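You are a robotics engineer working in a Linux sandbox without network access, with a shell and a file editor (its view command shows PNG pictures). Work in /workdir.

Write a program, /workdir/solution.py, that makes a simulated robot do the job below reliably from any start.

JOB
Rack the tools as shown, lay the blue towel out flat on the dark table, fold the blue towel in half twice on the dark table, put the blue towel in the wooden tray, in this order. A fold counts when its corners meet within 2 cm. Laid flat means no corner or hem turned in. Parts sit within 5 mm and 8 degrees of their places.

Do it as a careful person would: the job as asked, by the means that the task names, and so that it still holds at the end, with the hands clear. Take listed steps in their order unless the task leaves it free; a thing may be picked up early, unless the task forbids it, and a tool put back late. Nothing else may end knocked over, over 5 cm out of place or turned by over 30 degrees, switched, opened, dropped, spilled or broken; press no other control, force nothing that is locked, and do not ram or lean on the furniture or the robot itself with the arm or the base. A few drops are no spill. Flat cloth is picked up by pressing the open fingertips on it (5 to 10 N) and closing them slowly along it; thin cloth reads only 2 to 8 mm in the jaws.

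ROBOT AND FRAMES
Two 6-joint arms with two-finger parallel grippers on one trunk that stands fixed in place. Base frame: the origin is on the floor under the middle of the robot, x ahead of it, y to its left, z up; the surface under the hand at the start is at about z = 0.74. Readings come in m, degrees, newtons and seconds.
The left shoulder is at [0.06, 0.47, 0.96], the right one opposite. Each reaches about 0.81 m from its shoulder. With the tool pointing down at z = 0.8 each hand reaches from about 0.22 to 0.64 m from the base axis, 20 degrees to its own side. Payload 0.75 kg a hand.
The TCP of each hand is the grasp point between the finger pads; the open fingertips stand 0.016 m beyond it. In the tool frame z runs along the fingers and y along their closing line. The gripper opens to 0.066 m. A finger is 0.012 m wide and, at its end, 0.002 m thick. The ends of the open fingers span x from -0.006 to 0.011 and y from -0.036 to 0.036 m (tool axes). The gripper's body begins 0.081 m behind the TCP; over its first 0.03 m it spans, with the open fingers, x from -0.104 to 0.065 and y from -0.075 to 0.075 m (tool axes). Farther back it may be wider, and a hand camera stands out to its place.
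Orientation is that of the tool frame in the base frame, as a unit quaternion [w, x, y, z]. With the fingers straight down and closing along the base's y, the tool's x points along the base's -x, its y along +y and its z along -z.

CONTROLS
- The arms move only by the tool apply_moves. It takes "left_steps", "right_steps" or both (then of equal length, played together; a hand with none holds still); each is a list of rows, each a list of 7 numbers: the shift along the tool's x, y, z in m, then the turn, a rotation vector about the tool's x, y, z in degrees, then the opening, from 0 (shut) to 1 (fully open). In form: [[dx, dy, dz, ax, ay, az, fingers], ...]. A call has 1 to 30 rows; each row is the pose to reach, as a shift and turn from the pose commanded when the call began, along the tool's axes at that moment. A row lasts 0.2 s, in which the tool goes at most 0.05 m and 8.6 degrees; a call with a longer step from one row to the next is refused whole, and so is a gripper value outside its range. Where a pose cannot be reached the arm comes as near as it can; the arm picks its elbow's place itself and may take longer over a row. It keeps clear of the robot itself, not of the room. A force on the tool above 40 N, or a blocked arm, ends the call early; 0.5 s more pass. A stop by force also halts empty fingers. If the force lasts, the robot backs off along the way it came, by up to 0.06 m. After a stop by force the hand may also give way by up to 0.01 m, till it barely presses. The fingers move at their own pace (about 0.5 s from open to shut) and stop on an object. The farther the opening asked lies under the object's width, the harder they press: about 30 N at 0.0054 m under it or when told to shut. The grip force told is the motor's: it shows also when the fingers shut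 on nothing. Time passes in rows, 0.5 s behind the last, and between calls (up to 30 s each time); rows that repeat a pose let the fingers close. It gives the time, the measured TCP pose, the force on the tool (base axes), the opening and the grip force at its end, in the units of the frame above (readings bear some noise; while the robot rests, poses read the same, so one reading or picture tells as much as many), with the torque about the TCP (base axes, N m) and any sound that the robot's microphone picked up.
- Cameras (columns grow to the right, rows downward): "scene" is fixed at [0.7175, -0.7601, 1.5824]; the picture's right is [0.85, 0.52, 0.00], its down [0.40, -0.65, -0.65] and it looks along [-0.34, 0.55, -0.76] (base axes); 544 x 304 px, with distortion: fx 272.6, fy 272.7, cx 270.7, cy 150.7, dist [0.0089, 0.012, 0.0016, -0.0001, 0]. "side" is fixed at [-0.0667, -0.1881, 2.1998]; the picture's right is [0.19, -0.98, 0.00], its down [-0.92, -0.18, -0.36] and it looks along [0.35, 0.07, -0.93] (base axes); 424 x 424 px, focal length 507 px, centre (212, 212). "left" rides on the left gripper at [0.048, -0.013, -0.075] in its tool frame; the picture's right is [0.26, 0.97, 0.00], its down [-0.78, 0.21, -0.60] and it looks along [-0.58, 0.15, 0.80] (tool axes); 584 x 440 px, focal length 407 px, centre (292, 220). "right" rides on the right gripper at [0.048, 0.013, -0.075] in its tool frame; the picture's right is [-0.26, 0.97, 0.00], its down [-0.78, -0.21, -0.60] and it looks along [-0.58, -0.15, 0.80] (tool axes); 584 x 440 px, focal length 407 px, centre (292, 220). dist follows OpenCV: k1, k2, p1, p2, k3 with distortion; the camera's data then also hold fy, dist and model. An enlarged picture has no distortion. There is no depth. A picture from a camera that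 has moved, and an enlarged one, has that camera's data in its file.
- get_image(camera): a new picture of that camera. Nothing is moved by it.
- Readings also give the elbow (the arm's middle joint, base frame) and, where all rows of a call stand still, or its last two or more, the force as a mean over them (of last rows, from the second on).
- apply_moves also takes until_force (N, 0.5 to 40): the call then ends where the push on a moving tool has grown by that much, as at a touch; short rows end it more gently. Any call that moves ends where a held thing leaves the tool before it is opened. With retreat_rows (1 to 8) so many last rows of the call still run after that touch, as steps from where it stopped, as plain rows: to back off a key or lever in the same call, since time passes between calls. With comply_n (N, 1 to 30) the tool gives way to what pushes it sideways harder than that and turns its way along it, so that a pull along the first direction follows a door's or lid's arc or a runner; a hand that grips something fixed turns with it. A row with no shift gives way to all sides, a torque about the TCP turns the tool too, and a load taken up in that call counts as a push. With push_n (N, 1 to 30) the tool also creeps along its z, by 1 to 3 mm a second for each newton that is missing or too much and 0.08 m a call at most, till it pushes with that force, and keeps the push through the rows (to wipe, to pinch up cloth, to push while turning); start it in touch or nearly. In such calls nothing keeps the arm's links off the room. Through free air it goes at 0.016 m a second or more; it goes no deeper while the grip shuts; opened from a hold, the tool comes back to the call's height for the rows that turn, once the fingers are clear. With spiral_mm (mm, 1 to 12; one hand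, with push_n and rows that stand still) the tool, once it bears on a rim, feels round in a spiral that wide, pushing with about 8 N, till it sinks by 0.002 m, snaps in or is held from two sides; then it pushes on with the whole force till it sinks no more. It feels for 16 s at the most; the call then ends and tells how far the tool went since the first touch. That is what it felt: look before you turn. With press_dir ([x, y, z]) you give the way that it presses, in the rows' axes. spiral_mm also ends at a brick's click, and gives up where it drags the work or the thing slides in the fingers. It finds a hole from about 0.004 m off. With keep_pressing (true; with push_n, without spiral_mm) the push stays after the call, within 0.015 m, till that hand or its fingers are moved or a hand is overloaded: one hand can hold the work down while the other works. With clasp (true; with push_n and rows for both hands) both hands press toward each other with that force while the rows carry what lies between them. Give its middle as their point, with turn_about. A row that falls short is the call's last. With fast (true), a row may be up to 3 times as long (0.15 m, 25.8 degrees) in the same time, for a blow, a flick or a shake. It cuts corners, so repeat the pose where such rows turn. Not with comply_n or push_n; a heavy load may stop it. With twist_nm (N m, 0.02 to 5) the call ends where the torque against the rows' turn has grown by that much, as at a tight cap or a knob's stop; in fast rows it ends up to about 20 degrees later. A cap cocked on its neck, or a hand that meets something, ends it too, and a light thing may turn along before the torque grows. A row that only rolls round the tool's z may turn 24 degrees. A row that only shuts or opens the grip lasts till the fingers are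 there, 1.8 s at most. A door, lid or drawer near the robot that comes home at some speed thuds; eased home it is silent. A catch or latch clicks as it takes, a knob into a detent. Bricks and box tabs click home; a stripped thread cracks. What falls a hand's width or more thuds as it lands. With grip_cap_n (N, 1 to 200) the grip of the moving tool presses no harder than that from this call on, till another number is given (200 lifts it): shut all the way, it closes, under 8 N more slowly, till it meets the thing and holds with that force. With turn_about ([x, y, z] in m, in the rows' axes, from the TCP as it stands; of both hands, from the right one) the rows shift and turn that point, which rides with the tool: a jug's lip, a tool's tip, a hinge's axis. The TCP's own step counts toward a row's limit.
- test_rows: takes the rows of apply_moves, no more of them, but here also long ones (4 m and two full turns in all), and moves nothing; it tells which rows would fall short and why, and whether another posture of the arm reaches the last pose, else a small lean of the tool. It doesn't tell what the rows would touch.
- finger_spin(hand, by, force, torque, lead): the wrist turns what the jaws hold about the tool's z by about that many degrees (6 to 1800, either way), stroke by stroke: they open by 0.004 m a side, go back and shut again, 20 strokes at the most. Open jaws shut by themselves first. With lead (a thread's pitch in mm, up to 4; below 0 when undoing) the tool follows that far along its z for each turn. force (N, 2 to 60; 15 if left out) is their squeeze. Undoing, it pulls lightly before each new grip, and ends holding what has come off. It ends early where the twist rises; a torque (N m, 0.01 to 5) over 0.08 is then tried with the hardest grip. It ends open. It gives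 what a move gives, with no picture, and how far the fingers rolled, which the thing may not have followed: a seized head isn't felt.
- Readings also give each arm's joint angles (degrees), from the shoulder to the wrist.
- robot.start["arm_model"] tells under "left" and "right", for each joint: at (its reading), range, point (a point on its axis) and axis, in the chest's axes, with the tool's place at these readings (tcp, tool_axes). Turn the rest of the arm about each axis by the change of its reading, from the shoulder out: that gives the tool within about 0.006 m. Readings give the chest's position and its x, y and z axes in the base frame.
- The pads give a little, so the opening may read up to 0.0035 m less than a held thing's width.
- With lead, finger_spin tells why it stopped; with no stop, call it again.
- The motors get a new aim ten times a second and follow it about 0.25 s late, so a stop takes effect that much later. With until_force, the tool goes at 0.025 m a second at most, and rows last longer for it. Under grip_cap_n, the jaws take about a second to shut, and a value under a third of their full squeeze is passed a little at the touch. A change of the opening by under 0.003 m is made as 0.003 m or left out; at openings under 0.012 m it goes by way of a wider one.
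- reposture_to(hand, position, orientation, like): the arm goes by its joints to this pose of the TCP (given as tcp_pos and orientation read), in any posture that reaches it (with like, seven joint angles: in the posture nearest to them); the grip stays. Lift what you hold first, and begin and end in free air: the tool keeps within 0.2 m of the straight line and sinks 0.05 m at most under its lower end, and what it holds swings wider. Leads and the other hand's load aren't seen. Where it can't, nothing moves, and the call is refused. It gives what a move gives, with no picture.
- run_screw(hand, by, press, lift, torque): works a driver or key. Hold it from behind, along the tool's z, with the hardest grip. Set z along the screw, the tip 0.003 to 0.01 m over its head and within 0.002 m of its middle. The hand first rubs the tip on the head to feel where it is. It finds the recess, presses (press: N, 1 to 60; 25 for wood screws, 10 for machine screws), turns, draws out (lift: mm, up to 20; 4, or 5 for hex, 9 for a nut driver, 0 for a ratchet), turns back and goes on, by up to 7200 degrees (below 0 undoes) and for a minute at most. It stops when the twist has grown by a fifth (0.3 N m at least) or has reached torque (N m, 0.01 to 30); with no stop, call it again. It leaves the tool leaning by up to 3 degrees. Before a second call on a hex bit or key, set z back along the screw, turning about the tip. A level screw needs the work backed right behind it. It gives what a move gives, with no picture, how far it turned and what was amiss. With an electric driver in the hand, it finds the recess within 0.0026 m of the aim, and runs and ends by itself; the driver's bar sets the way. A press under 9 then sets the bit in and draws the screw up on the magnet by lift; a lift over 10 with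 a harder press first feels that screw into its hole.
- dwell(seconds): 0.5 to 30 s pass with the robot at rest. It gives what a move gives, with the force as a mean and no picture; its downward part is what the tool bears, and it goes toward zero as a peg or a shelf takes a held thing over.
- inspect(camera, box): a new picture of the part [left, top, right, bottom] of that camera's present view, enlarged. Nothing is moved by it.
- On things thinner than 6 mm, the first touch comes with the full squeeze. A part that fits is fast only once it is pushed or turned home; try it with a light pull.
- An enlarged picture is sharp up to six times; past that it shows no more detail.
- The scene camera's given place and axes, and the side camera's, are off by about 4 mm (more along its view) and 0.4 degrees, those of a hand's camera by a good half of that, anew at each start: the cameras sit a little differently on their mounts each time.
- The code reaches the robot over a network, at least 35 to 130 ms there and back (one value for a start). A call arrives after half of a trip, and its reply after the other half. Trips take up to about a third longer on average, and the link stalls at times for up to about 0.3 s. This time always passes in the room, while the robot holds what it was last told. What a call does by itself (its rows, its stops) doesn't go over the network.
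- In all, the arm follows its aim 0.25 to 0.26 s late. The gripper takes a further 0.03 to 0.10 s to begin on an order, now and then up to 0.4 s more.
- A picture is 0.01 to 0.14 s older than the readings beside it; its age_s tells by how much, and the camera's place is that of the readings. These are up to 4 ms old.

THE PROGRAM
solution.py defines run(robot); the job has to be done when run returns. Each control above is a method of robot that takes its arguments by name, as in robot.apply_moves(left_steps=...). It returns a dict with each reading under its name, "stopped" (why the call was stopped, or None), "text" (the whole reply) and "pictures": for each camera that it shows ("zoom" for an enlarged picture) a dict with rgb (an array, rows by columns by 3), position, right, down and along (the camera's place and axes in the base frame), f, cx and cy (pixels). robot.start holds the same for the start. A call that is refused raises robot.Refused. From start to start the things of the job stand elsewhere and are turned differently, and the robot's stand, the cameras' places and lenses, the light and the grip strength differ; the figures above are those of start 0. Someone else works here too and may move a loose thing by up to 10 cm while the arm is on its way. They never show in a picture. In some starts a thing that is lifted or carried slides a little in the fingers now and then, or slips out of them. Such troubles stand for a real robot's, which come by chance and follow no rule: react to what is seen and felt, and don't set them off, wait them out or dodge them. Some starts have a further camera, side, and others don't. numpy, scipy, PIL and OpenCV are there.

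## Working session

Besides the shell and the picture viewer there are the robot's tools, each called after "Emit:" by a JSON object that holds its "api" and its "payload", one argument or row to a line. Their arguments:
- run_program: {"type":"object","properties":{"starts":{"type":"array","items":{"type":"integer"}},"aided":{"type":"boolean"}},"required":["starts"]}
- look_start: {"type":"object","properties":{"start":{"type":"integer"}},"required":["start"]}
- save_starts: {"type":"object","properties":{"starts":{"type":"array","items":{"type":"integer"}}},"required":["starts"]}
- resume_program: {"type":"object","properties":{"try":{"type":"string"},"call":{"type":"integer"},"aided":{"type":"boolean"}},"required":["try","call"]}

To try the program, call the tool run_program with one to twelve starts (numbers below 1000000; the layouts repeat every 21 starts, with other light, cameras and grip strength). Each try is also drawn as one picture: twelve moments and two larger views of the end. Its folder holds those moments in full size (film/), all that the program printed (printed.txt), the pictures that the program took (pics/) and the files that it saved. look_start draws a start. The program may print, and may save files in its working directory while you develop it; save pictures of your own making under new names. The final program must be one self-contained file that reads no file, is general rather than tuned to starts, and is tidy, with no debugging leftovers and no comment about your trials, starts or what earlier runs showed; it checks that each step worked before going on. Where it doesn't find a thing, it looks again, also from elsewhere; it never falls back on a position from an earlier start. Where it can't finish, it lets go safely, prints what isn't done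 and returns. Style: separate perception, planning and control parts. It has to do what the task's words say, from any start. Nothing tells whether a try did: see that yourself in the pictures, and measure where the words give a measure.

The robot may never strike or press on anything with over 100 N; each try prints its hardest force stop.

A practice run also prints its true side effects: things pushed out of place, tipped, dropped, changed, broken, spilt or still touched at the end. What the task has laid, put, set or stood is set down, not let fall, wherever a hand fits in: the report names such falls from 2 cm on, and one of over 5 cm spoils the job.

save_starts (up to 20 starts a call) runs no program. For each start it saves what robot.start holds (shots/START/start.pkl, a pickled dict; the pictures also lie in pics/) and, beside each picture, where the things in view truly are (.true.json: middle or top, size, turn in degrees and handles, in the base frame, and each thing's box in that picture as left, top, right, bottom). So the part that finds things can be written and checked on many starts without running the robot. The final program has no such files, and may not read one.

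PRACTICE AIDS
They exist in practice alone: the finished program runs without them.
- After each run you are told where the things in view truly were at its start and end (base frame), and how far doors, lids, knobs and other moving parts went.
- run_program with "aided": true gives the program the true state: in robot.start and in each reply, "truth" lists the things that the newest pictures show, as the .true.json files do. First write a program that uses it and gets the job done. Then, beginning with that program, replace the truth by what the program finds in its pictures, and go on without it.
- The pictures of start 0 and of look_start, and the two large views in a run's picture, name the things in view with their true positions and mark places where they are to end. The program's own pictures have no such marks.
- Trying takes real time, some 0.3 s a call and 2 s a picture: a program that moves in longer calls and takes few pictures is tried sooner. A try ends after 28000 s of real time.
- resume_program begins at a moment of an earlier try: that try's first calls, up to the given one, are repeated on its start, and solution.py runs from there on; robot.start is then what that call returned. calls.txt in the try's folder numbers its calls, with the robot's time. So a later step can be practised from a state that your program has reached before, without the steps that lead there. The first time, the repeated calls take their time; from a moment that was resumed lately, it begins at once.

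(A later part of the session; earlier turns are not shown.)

```bash
cd /workdir; wc -l src/*.py exp/dev*.py; cat tools/build.sh; cat src/r_towel.py
```

```text
   301 src/a_geometry.py
   224 src/b_views.py
   114 src/c_things.py
   190 src/d_thing_sight.py
   234 src/e_towel_sight.py
   174 src/g_planning.py
   147 src/h_towel_plan.py
    96 src/i_rack_plan.py
   272 src/m_control.py
    93 src/p_survey.py
   261 src/q_rack.py
   425 src/r_towel.py
    54 exp/dev.py
     8 exp/dev2.py
    70 exp/dev3.py
  2663 total
#!/bin/bash
cd /workdir; (echo 'import os;os.environ["OMP_NUM_THREADS"]=os.environ["OPENBLAS_NUM_THREADS"]="1"'; cat src/*.py exp/dev.py exp/dev2.py exp/dev3.py "$@") > solution.py; python3 -m py_compile solution.py
python3 tools/lint.py solution.py; echo -n 0 > exp/counter
# ======================================================================================
# Control: the towel
# ======================================================================================

class TowelWork:
    """Spreads, folds and puts away the towel."""

    def __init__(self, body, place):
        self.body, self.arms, self.planners, self.room = body, body.arms, body.planners, body.room
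        self.place = place
        self.inner = {}
        self.misses = []

    def holds(self, hand):
        return self.arms[hand].grip == 0 and self.arms[hand].width > 0.001

    def park(self, *hands):
        goals = {}
        for hand in hands:
            model, place = self.body.models[hand], np.array([0.36, SIDE[hand] * 0.34, 1.06])
            goals[hand] = model.inverse(Pose(place, attitude(model.heading(place), 10.0)))
        self.body.travel({hand: goal for hand, goal in goals.items() if np.abs(goal - self.arms[hand].command).max() > 1.0})

    def view_from_above(self, hand, place, distance, avoid=()):
        spot = at_height(place, TABLE_Z)
        goal = self.planners[hand].viewpoint(spot, distance, 10.0, avoid=avoid)
        if goal is None:
            return None
        self.body.travel({hand: goal}, hold=2, grips={hand: MAX_OPENING})
        return self.body.look(hand)

    def map_towel(self, hands=HANDS, least=2):
        """Look at the towel from above till its whole outline is seen."""
        views, target = [], self.place
        for _ in range(5):
            hand = min(hands, key=lambda h: length(target - self.body.models[h].shoulder[:2]) + 0.1 * sum(v.model.hand == h for v in views))
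            if OTHER[hand] in hands and length(self.arms[OTHER[hand]].pose.p[:2] - target) < 0.25:
                self.park(OTHER[hand])
            view = self.view_from_above(hand, target, 0.40, [v.pose.p for v in views])
            if view is None:
                break
            views.append(view)
            towel = TowelMap(views)
            if not towel.found:
                continue
            self.place, unseen = towel.centre, towel.unseen_rim()
            if len(unseen) < 10 and len(views) >= least:
                break
            target = towel.centre if len(unseen) < 10 else (towel.centre + unseen[np.argmax(length(unseen - towel.centre))]) / 2
        towel = TowelMap(views)
        note('MAP area %.3f misfit %.4f' % (towel.area / TOWEL_LONG / TOWEL_SHORT, towel.misfit(towel.rectangle().size)), towel.rectangle().size, [round(c.flaw, 1) for c in towel.corners()], corners(self.body.robot))  #DEV
        return towel

    def work_fingers(self, hands, openings, force, inward, **how):
        """Take the pressing fingers through these openings while the hands go so far toward their inner fingers."""
        first = self.arms[next(iter(hands))].grip
        t = (openings - first) / (openings[-1] - first + 1e-9)
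        quiver = np.outer(np.arange(len(t)) % 2, np.eye(6)[5]) * 0.6 * (inward == 0)
        rows = {hand: resampled(self.arms[hand].model.straight(self.arms[hand].command, self.aim_inward(hand, inward)), t) + quiver for hand in hands}
        self.body.play(rows, dict.fromkeys(hands, openings), **self.body.pushing(hands, force), **how)

    def inward(self, hand):
        return self.inner[hand] * unit(self.arms[hand].aim.R[:2, 1])

    def aim_inward(self, hand, distance):
        return Pose(self.arms[hand].aim.p + at_height(distance * self.inward(hand), 0.0), self.arms[hand].aim.R)

    def close_on_cloth(self, targets, force, anchored, opening=PINCH_OPENING):
        """From just above the targets: press the open fingertips on the cloth and close them slowly along it."""
        for height in (0.01, -0.001):
            self.body.settle({hand: raised(t, height) for hand, t in targets.items()}, grips=dict.fromkeys(targets, opening))
        self.body.press(targets, force, 4)
        for hand in targets: show(self.body, hand, 'pressed %s' % (self.arms[hand].pose.p - targets[hand].p))  #DEV
        if opening != PINCH_OPENING: self.body.look('right')  #DEV
        self.work_fingers(targets, np.append(np.linspace(opening, 0.0, 9)[1:], [0.0] * 3), force, anchored * opening / 2, grip_cap_n=CLOTH_SQUEEZE)
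        for cap in (0.8 * CLOTH_SQUEEZE, CLOTH_SQUEEZE):
            weak = [hand for hand in targets if self.holds(hand) and self.arms[hand].squeeze < 0.5 * CLOTH_SQUEEZE]
            if weak:
                self.body.set_grips(dict.fromkeys(weak, 0.0), grip_cap_n=cap)
        note('pinched', *['%s %.1f/%.0f' % (h, self.arms[h].width * 1e3, self.arms[h].squeeze) for h in targets])  #DEV

    def hover(self, pinches, opening=PINCH_OPENING):
        """Bring the open hands over their pinches; returns the tool poses on the cloth."""
        if pinches is None:
            note('no pinch plan')  #DEV
            raise Slip
        targets = {hand: self.body.models[hand].forward(pinch.posture) for hand, pinch in pinches.items()}
        self.inner.update({hand: pinch.inner for hand, pinch in pinches.items()})
        close = len(targets) == 2 and length(targets["left"].p - targets["right"].p) < 0.2
        for back, aside, height in [(0.02, 0.08, 0.09)] * bool(close) + [(0.0, 0.0, 0.06)]:
            self.body.travel({hand: self.body.models[hand].inverse(Pose(t.p + [-back, aside * SIDE[hand], height], t.R)) for hand, t in targets.items()},
                             hold=1, grips=dict.fromkeys(pinches, opening), gap=0.02)
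        return targets

    def pinch(self, targets, anchored=False):
        """Pinch the cloth below the hands; a hand that gets none of it tries again, with more weight on one finger."""
        self.body.settle({hand: raised(t, 0.028) for hand, t in targets.items()})
        for force, lean in ((8.0, 0.0), (10.0, 1.0), (10.0, -1.0)):
            self.close_on_cloth({hand: Pose(t.p, t.R @ turn(0, lean)) for hand, t in targets.items()}, force, anchored)
            for hand in targets: self.body.look(hand)  #DEV
            targets = {hand: t for hand, t in targets.items() if not self.holds(hand)}
            if not targets:
                return
            self.open_on_cloth(targets, anchored * PINCH_OPENING / 2)
            self.body.lift(targets, 0.04)
        self.misses += [t.p[:2] for t in targets.values()]
        raise Slip

    def plan(self, places, **how):
        busy = any(self.holds(hand) for hand in HANDS if hand not in places)
        return plan_pinches(self.planners, places, other=None if busy else False, **how)

    def pinch_tip(self, hand, tip, later_turn=0.0):
        self.pinch(self.hover(self.plan({hand: (tip.place + TIP_DEPTH * tip.inward, tip.inward, 0.0, later_turn)})))

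    def lower(self, hands, height, shift=np.zeros(2), floor=CLOTH_Z):
        """Bring the fingertips down to this height over the floor."""
        self.body.settle({hand: tool_at(at_height(self.arms[hand].fingertip[:2] + shift, floor + height), self.arms[hand].pose.R) for hand in hands})

    def open_on_cloth(self, hands, outward):
        """Opened while they press and go so far outward, the fingers pull their pleat smooth again."""
        self.work_fingers(hands, np.append(np.linspace(0.012, PINCH_OPENING, 7), PINCH_OPENING), 5.0, -outward, grip_cap_n=NO_CAP)

    def let_go(self, hands):
        """Open the fingers and draw them up."""
        self.body.set_grips(dict.fromkeys(hands, 0.025), grip_cap_n=NO_CAP)
        self.body.lift(hands, 0.09)

    def yaws(self, turned=0.0):
        return {hand: yaw_of(arm.aim.R) + turned for hand, arm in self.arms.items()}

    def carry(self, middle, z, apart, yaws, speed=0.15, hold=0, upright=False):
        """Bring the hands either side of the middle, so far apart from right to left."""
        goals = plan_holds(self.planners, {hand: at_height(middle + SIDE[hand] * apart / 2, z) for hand in yaws}, yaws, upright)
        self.body.follow(carrying_paths(self.planners, {hand: self.arms[hand].command for hand in goals}, goals), speed, hold)
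        if not all(self.holds(hand) for hand in goals):
            note('LOST')  #DEV
            raise Slip

    def holding(self):
        return [hand for hand in HANDS if self.holds(hand)]

    def grips(self):
        """The middle between the fingertips that hold the cloth, and the way from the right one to the left."""
        tips = np.array([self.arms[hand].fingertip[:2] for hand in self.holding()])
        return tips.mean(0), tips[0] - tips[-1]

    def hoist(self, drop, longest=0.0, turned=None):
        """Lift the cloth till it hangs free, and draw it taut between the hands, to this span at the most."""
        yaws, (middle, apart) = {hand: self.yaws()[hand] for hand in self.holding()}, self.grips()
        for height, speed in ((0.05, 0.1), (drop + 0.09, 0.18)):
            self.carry(middle, CLOTH_Z + height, apart, yaws, speed)
        span, gain = length(apart), np.inf
        while span < longest - 0.008 and gain > 0.016:
            self.carry(middle, CLOTH_Z + drop + 0.09, unit(apart) * min(span + 0.03, longest), yaws, hold=1)
            gain = length(self.grips()[1]) - span
            span += gain
            note('stretch', span, gain, longest)  #DEV
        turned = wrap(90.0 - bearing(apart)) if turned is None else turned
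        return Hang({hand: yaw + turned for hand, yaw in yaws.items()}, span * direction(bearing(apart) + turned), drop)

    def bring(self, hang, middle, height, speed=0.12, **how):
        """Bring the hands either side of this place, at this height over the table."""
        self.carry(np.asarray(middle), CLOTH_Z + height, hang.apart, hang.yaws, speed, **how)

    def sway(self, hang, middle):
        """Swing the cloth to and fro, so that what lies on top of it falls down."""
        self.bring(hang, middle, hang.drop + 0.09, 0.15)
        swing = 0.035 * np.append(np.tile([1.0, 0.0, -1.0, 0.0], 3), [0.0] * 3)
        aims = {hand: self.arms[hand].aim for hand in hang.yaws}
        self.body.play({hand: self.body.models[hand].inverse(Pose(aim.p + np.outer(swing, [1.0, 0.0, 0.0]), aim.R)) for hand, aim in aims.items()})

    def lay_forward(self, hang, end, back=0.0):
        """Let the cloth down before the table, so much farther back, and draw it over the edge till the hands are at the end."""
        start, height = np.array([BEFORE_TABLE - back, end[1]]), min(hang.drop - 0.05, end[0] - BEFORE_TABLE - 0.11)
        self.bring(hang, start + 2.0 * back * AHEAD, hang.drop + 0.08, 0.15, hold=3)
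        note('hung', corners(self.body.robot) if self.body.look('scene') else 0)  #DEV
        if back:
            self.bring(hang, start, hang.drop + 0.03, hold=1)
        self.bring(hang, start, height)
        note('dipped', corners(self.body.robot) if self.body.look('scene') else 0)  #DEV
        self.bring(hang, end - (height + 0.025) * AHEAD, height)
        self.bring(hang, end - 0.02 * AHEAD, 0.025, 0.10, upright=True)
        self.lower(hang.yaws, 0.007, 0.02 * AHEAD)
        note('down', corners(self.body.robot) if self.body.look('scene') else 0, [(self.arms[h].fingertip[:2] * 1e3).round() for h in hang.yaws])  #DEV
        self.let_go(hang.yaws)

    def lay_along(self, hang, end, way):
        """Let the cloth down on the table while the hands go this way to the end."""
        run = hang.drop + PINCH_OPENING / 2 + DRAW
        self.bring(hang, end - run * way, hang.drop + 0.05, 0.15, hold=3)
        note('hung', corners(self.body.robot) if self.body.look('scene') else 0)  #DEV
        self.bring(hang, end - (run - 0.01) * way, hang.drop + 0.015, 0.08)
        self.bring(hang, end - 0.05 * way, 0.03, 0.10)
        self.bring(hang, end - 0.02 * way, 0.02, 0.10, upright=True)
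        self.lower(hang.yaws, 0.007, 0.02 * way)
        note('down', corners(self.body.robot) if self.body.look('scene') else 0, [(self.arms[h].fingertip[:2] * 1e3).round() for h in hang.yaws])  #DEV
        self.let_go(hang.yaws)

    def lay_backward(self, hang, y):
        """Draw the cloth down toward the robot and let go past the table's edge, where the held hem can hang straight."""
        x = BEFORE_TABLE + 0.015
        self.bring(hang, (x + hang.drop + 0.07, y), hang.drop + 0.06, 0.15, hold=3)
        note('hung', corners(self.body.robot) if self.body.look('scene') else 0)  #DEV
        for ahead, height in ((hang.drop + 0.06, hang.drop + 0.01), (hang.drop, hang.drop - 0.02), (0.02, 0.035), (0.0, 0.02)):
            self.bring(hang, (x + ahead, y), height)
        note('edge', corners(self.body.robot) if self.body.look('scene') else 0, [(self.arms[h].fingertip * 1e3).round() for h in hang.yaws])  #DEV
        self.let_go(hang.yaws)

    def set_down(self, centre):
        """Put on the table whatever the hands still hold, and open them."""
        idle = [hand for hand in HANDS if not self.holds(hand)]
        for hand in idle:
            if self.arms[hand].grip == 0 or self.arms[hand].fingertip[2] < TABLE_Z + 0.03:
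                self.let_go([hand])
        for hand in HANDS:
            arm = self.arms[hand]
            if self.holds(hand) and arm.fingertip[2] > TABLE_Z + 0.08:
                self.park(*idle)
                with suppress(Slip):
                    for z in (max(arm.fingertip[2], TABLE_Z + 0.40), TABLE_Z + 0.04):
                        self.carry(centre + [0.03, 0.05 * SIDE[hand]], z, np.zeros(2), {hand: self.yaws()[hand]})
            if arm.grip == 0:
                self.let_go([hand])

    def pick_heap(self, towel):
        """Pinch an outer tip of the heap with the right hand, a true corner if one shows."""
        rim = towel.outline[::6]
        share, inward, _ = towel.around(rim)
        places = rim + TIP_DEPTH * inward
        cost = 12.0 * share + sum(2.0 * (length(places - miss) < 0.04) for miss in self.misses)
        cost -= sum(1.5 * (length(rim - corner.place) < 0.008) for corner in towel.corners() if corner.flaw < 1.0)
        found = self.plan({"right": (places, inward, cost)})
        if found is None:
            raise Trouble("the towel is out of reach")
        self.park("left")
        self.pinch(self.hover(found))

    def hang_and_draw(self, tip, way):
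        """Let the towel hang from the right hand, then draw it over the table's edge so that its lowest tip trails."""
        arm, none = self.arms["right"], np.zeros(2)
        shoulder, here = arm.model.shoulder[:2], arm.fingertip[:2]
        entry = tip - way * (tip[0] - BEFORE_TABLE) / way[0]
        self.carry(shoulder + unit(here - shoulder) * min(length(here - shoulder), 0.58), 1.20, none, {"right": self.yaws()["right"]}, 0.2)
        for place, z in ((entry, 1.19), (entry, 1.04), (tip + 0.06 * way, 1.04), (tip + 0.38 * way, 0.775)):
            self.carry(place, z, none, {"right": bearing(way) + 90.0 * np.sign(self.inner["right"])}, 0.18)
        self.lower(["right"], 0.006, 0.015 * way)

    def trailing_corner(self, target, way):
        """The far end of the towel that the right hand has drawn out, as the left hand's camera shows it."""
        views = []
        for _ in range(3):
            views.append(self.view_from_above("left", target, 0.30, [v.pose.p for v in views]))
            if views[-1] is None:
                break
            towel = TowelMap(views)
            if not towel.found:
                target = target + 0.08 * way
                continue
            target = towel.outline[np.argmax(length(towel.outline - self.arms["right"].fingertip[:2]))]
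            tip = towel.tip_near(target, 0.02)
            if tip is not None:
                return towel.corner(tip)
        raise Slip

    def hold_two_points(self, towel):
        """Draw the towel out by tip after tip till it trails by its diagonal, and take the far end with the left hand."""
        tip, way = plan_lane(self.planners, self.room)
        self.pick_heap(towel)
        for least in (0.36, 0.35, 0.30, 0.28):
            self.hang_and_draw(tip, way)
            corner = self.trailing_corner(tip + 0.03 * way, way)
            reach = length(corner.place - self.arms["right"].fingertip[:2])
            note('tip', corner, reach, corners(self.body.robot))  #DEV
            if reach > least:
                self.pinch_tip("left", corner, wrap(-90.0 - bearing(way)))
                return
            self.let_go(["right"])
            self.park("left")
            self.pinch_tip("right", corner)
        raise Slip

    def lay_doubled(self, towel, centre):
        """Lay the towel from the ends of a diagonal, so that its other corners lie open."""
        self.hold_two_points(towel)
        hang = self.hoist(0.21, TOWEL_DIAGONAL - 2 * TIP_DEPTH - PINCH_OPENING + 0.015)
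        self.sway(hang, centre - 0.06 * AHEAD)
        self.lay_forward(hang, centre + 0.10 * AHEAD, 0.01)

    def lay_by_hem(self, towel, centre):
        """Take the best open long edge by its ends, and lay the towel down from it with the same face up.

        Returns False if no such edge is within reach.
        """
        hems = [hem for hem in towel.hems_from_corners() + towel.hems_on_outline() if hem.length > 0.25]
        note('hems', [(h.length, [(e.place, e.flaw) for e in h.ends]) for h in hems])  #DEV
        for hem in sorted(hems, key=lambda h: sum(0.02 * max(end.flaw, 1.0) + 0.01 * end.place[0] for end in h.ends) - min(h.length, TOWEL_LONG - 0.015)):
            ends = dict(zip(HANDS, sorted(hem.ends, key=lambda end: -end.place[1])))
            apart = ends["left"].place - ends["right"].place
            found = self.plan({hand: (*grip_at(end), 0.0, wrap(90.0 - bearing(apart))) for hand, end in ends.items()}, slack=15.0, anchored=True)
            if found is None:
                continue
            self.pinch(self.hover(found), anchored=True)
            drop = np.hypot(TOWEL_SHORT - HEM_INSET - PINCH_OPENING / 2, max(TOWEL_LONG - hem.length - 0.03, 0.0))
            hang = self.hoist(drop, length(self.grips()[1]) + max(TOWEL_LONG - length(apart), 0.0))
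            if min(hem.ends, key=lambda end: end.flaw).inward @ across(apart) < 0:
                self.lay_backward(hang, centre[1])
            else:
                self.lay_forward(hang, centre + (drop - TOWEL_SHORT / 2) * AHEAD)
            return True
        return False

    def pull_in(self, towel, centre):
        """Press on the far corners of the towel that hangs over the table's edge, and drag it onto the table."""
        far = {hand: towel.outline[np.argmax(towel.outline @ [1.0, SIDE[hand]])] for hand in HANDS}
        aside = np.clip(centre[1] - (far["left"][1] + far["right"][1]) / 2, -0.03, 0.03)
        shifts = {hand: np.array([np.clip(centre[0] + TOWEL_SHORT / 2 - far[hand][0], 0.02, 0.14), aside + 0.004 * SIDE[hand]]) for hand in HANDS}
        found = self.plan({hand: (far[hand] - [0.02, 0.035 * SIDE[hand]], LEFTWARD, 0.0, 0.0, 45.0, False, shifts[hand]) for hand in HANDS})
        if found is None:
            return False
        targets = self.hover(found, 0.02)
        for height in (0.028, 0.01, -0.001):
            self.body.settle({hand: raised(t, height) for hand, t in targets.items()})
        self.body.press(HANDS, 6.0, 4)
        self.body.shift({hand: Pose(arm.aim.p + at_height(shifts[hand], 0.0), arm.aim.R) for hand, arm in self.arms.items()}, 0.05, 1, push_n=6.0)
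        note('pulled', shifts, [(self.arms[h].fingertip - targets[h].p - targets[h].R @ FINGERTIP) for h in HANDS])  #DEV
        self.body.lift(HANDS, 0.09)
        return True

    def spread(self, centre):
        """Work the towel till it lies flat, and return its map."""
        hem_tries, pulls, shortfall = 0, 0, 0.015
        for _ in range(30):
            towel = self.map_towel()
            if towel.is_flat(shortfall):
                return towel
            share = towel.area / (TOWEL_LONG * TOWEL_SHORT)
            shortfall = min(shortfall + 0.005 * (share > 0.96), 0.025)
            with suppress(Slip):
                pulls = pulls + 1 if share > 0.35 and towel.outline[:, 0].min() < TABLE_FRONT + 0.006 and pulls < 2 else 0
                if not (pulls and self.pull_in(towel, centre)):
                    hem_tries = 1 if share > 0.85 else hem_tries + 1
                    if not (share > 0.3 and hem_tries <= 3 and self.lay_by_hem(towel, centre)):
                        hem_tries = 0
                        self.lay_doubled(towel, centre)
            self.set_down(centre)
            self.place = centre
        raise Trouble("the towel does not come to lie flat")

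    def fold_sheet(self, towel, fold):
        """Lift the flat towel by the ends of its middle stripe, and lay it with its halves on each other."""
        box = towel.rectangle()
        along, way = box.axes[0] * np.sign(box.axes[0][1]), box.axes[1]
        places = {hand: towel.middle_line(box.centre + SIDE[hand] * (box.size[0] / 2 - 0.025) * along, way) for hand in HANDS}
        targets = self.hover(self.plan({hand: (place, way) for hand, place in places.items()}, slack=0.0))
        bias = towel.middle_from_stripe(way)
        for hand, target in targets.items():
            step = way_to_stripe([self.body.look(hand)], (target.p + target.R @ FINGERTIP)[:2], way)
            note('stripe', hand, step, bias)  #DEV
            if step is not None:
                targets[hand] = Pose(target.p + at_height((step + bias) * way, 0.0), target.R)
        self.pinch(targets)
        self.lay_forward(self.hoist((TOWEL_SHORT - PINCH_OPENING) / 2), fold - PINCH_OPENING / 2 * AHEAD)

    def fold_strip(self, towel, fold):
        """Lift the strip by both ends of its middle line, and lay it with its halves on each other.

        Only a pinch at the closed side gets both layers. It raises a ridge across the strip, which the other hand then takes.
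        """
        box = towel.rectangle()
        way, outward = box.axes[0], box.axes[1] * np.sign(box.axes[1][0])
        inside = [towel.middle_line(box.centre + side * (box.size[1] / 2 - 0.03) * outward, way) for side in (1.0, -1.0)]
        closed, opened = towel.edge_from(inside[0], outward), towel.edge_from(inside[1], -outward)
        draw = VAR['draw'] * outward
        far, found = plan_ridge(self.planners, closed - FOLD_INSET * outward + draw, opened + VAR['inset'] * outward + draw)
        targets, near = self.hover(found), OTHER[far]
        step = TowelMap([self.body.look(far)], CLOTH_Z + 0.002).edge_from(inside[0], outward) - closed
        note('edge', far, closed, opened, step, [round(np.degrees(np.arccos(-t.R[2, 2]))) for t in targets.values()])  #DEV
        targets[far] = shifted(targets[far], step * (length(step) < 0.008))
        self.body.settle({far: shifted(targets[far], -draw, 0.03), near: shifted(targets[near], -draw - 0.01 * outward, 0.035)})
        self.pinch({far: shifted(targets[far], -draw)})
        self.body.look(near)  #DEV
        note('gathered', corners(self.body.robot), spread_of(self.body.robot))  #DEV
        self.body.steer(far, raised(targets[far], VAR['tent']), 0.04)
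        self.body.steer(near, raised(targets[near], 0.02))
        self.body.look(near)  #DEV
        note('tent', corners(self.body.robot), spread_of(self.body.robot))  #DEV
        self.body.steer(near, raised(targets[near], VAR['over']))
        miss(self.body, near, raised(targets[near], VAR['over']))  #DEV
        self.body.look(near)  #DEV
        self.body.set_grips({near: 0.0}, 6, grip_cap_n=CLOTH_SQUEEZE)
        self.body.look(near)  #DEV
        note('gathered', self.arms[near].width, self.arms[near].squeeze, self.grips(), corners(self.body.robot), spread_of(self.body.robot))  #DEV
        self.lay_forward(self.hoist((TOWEL_LONG - PINCH_OPENING) / 2, VAR['span']), fold - PINCH_OPENING / 2 * AHEAD)

    def take_packet(self, towel):
        """Pinch the middle of the second fold, with one finger on top and the other beside it. Returns the way out through it."""
        box = towel.rectangle()
        outward = box.axes[0] * np.sign(box.axes[0][0])
        inside = towel.middle_line(box.centre + (box.size[0] / 2 - 0.03) * outward, across(outward))
        edge = towel.edge_from(inside, outward)
        self.park("left")
        target = self.hover(self.plan({"right": (edge - (VAR['depth'] - PACKET_OPENING / 2) * outward, -outward)}, slack=0.0, anchored=True), PACKET_OPENING)["right"]
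        step = TowelMap([self.body.look("right")], CLOTH_Z + 0.004).edge_from(inside, outward) - edge
        note('edge', edge, step)  #DEV
        target = tool_at(target.p + target.R @ FINGERTIP + at_height(step * (length(step) < 0.008), 0.002), target.R @ turn(0, -self.inner["right"] * VAR['lean']))
        self.body.settle({"right": raised(target, 0.028)})
        self.close_on_cloth({"right": target}, 8.0, True, PACKET_OPENING)
        self.body.look("right")  #DEV
        note('gathered', corners(self.body.robot), spread_of(self.body.robot))  #DEV
        return outward

    def into_tray(self, towel, tray):
        """Take the folded towel by its fold and draw it over the rim into the tray."""
        outward, way = self.take_packet(towel), -tray.axes[0] * np.sign(tray.axes[0][1])
        drop = TOWEL_LONG / 2 - VAR['depth']
        hang = self.hoist(drop, turned=wrap(bearing(way) - bearing(outward)))
        self.bring(hang, tray.centre - 0.18 * way, drop + 0.07, 0.15, hold=3)
        for along, height in ((-0.17, drop + 0.015), (-0.08, drop + 0.01), (-0.01, 0.09), (0.04, 0.04), (0.06, 0.025)):
            note('tray', (corners(self.body.robot), spread_of(self.body.robot)) if self.body.look('scene') and self.body.look('right') else 0)  #DEV
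            self.bring(hang, tray.centre + along * way, height, 0.10, upright=height < 0.05)
        self.lower(["right"], 0.008, 0.008 * way, TABLE_Z + 0.008)
        self.let_go(["right"])
```

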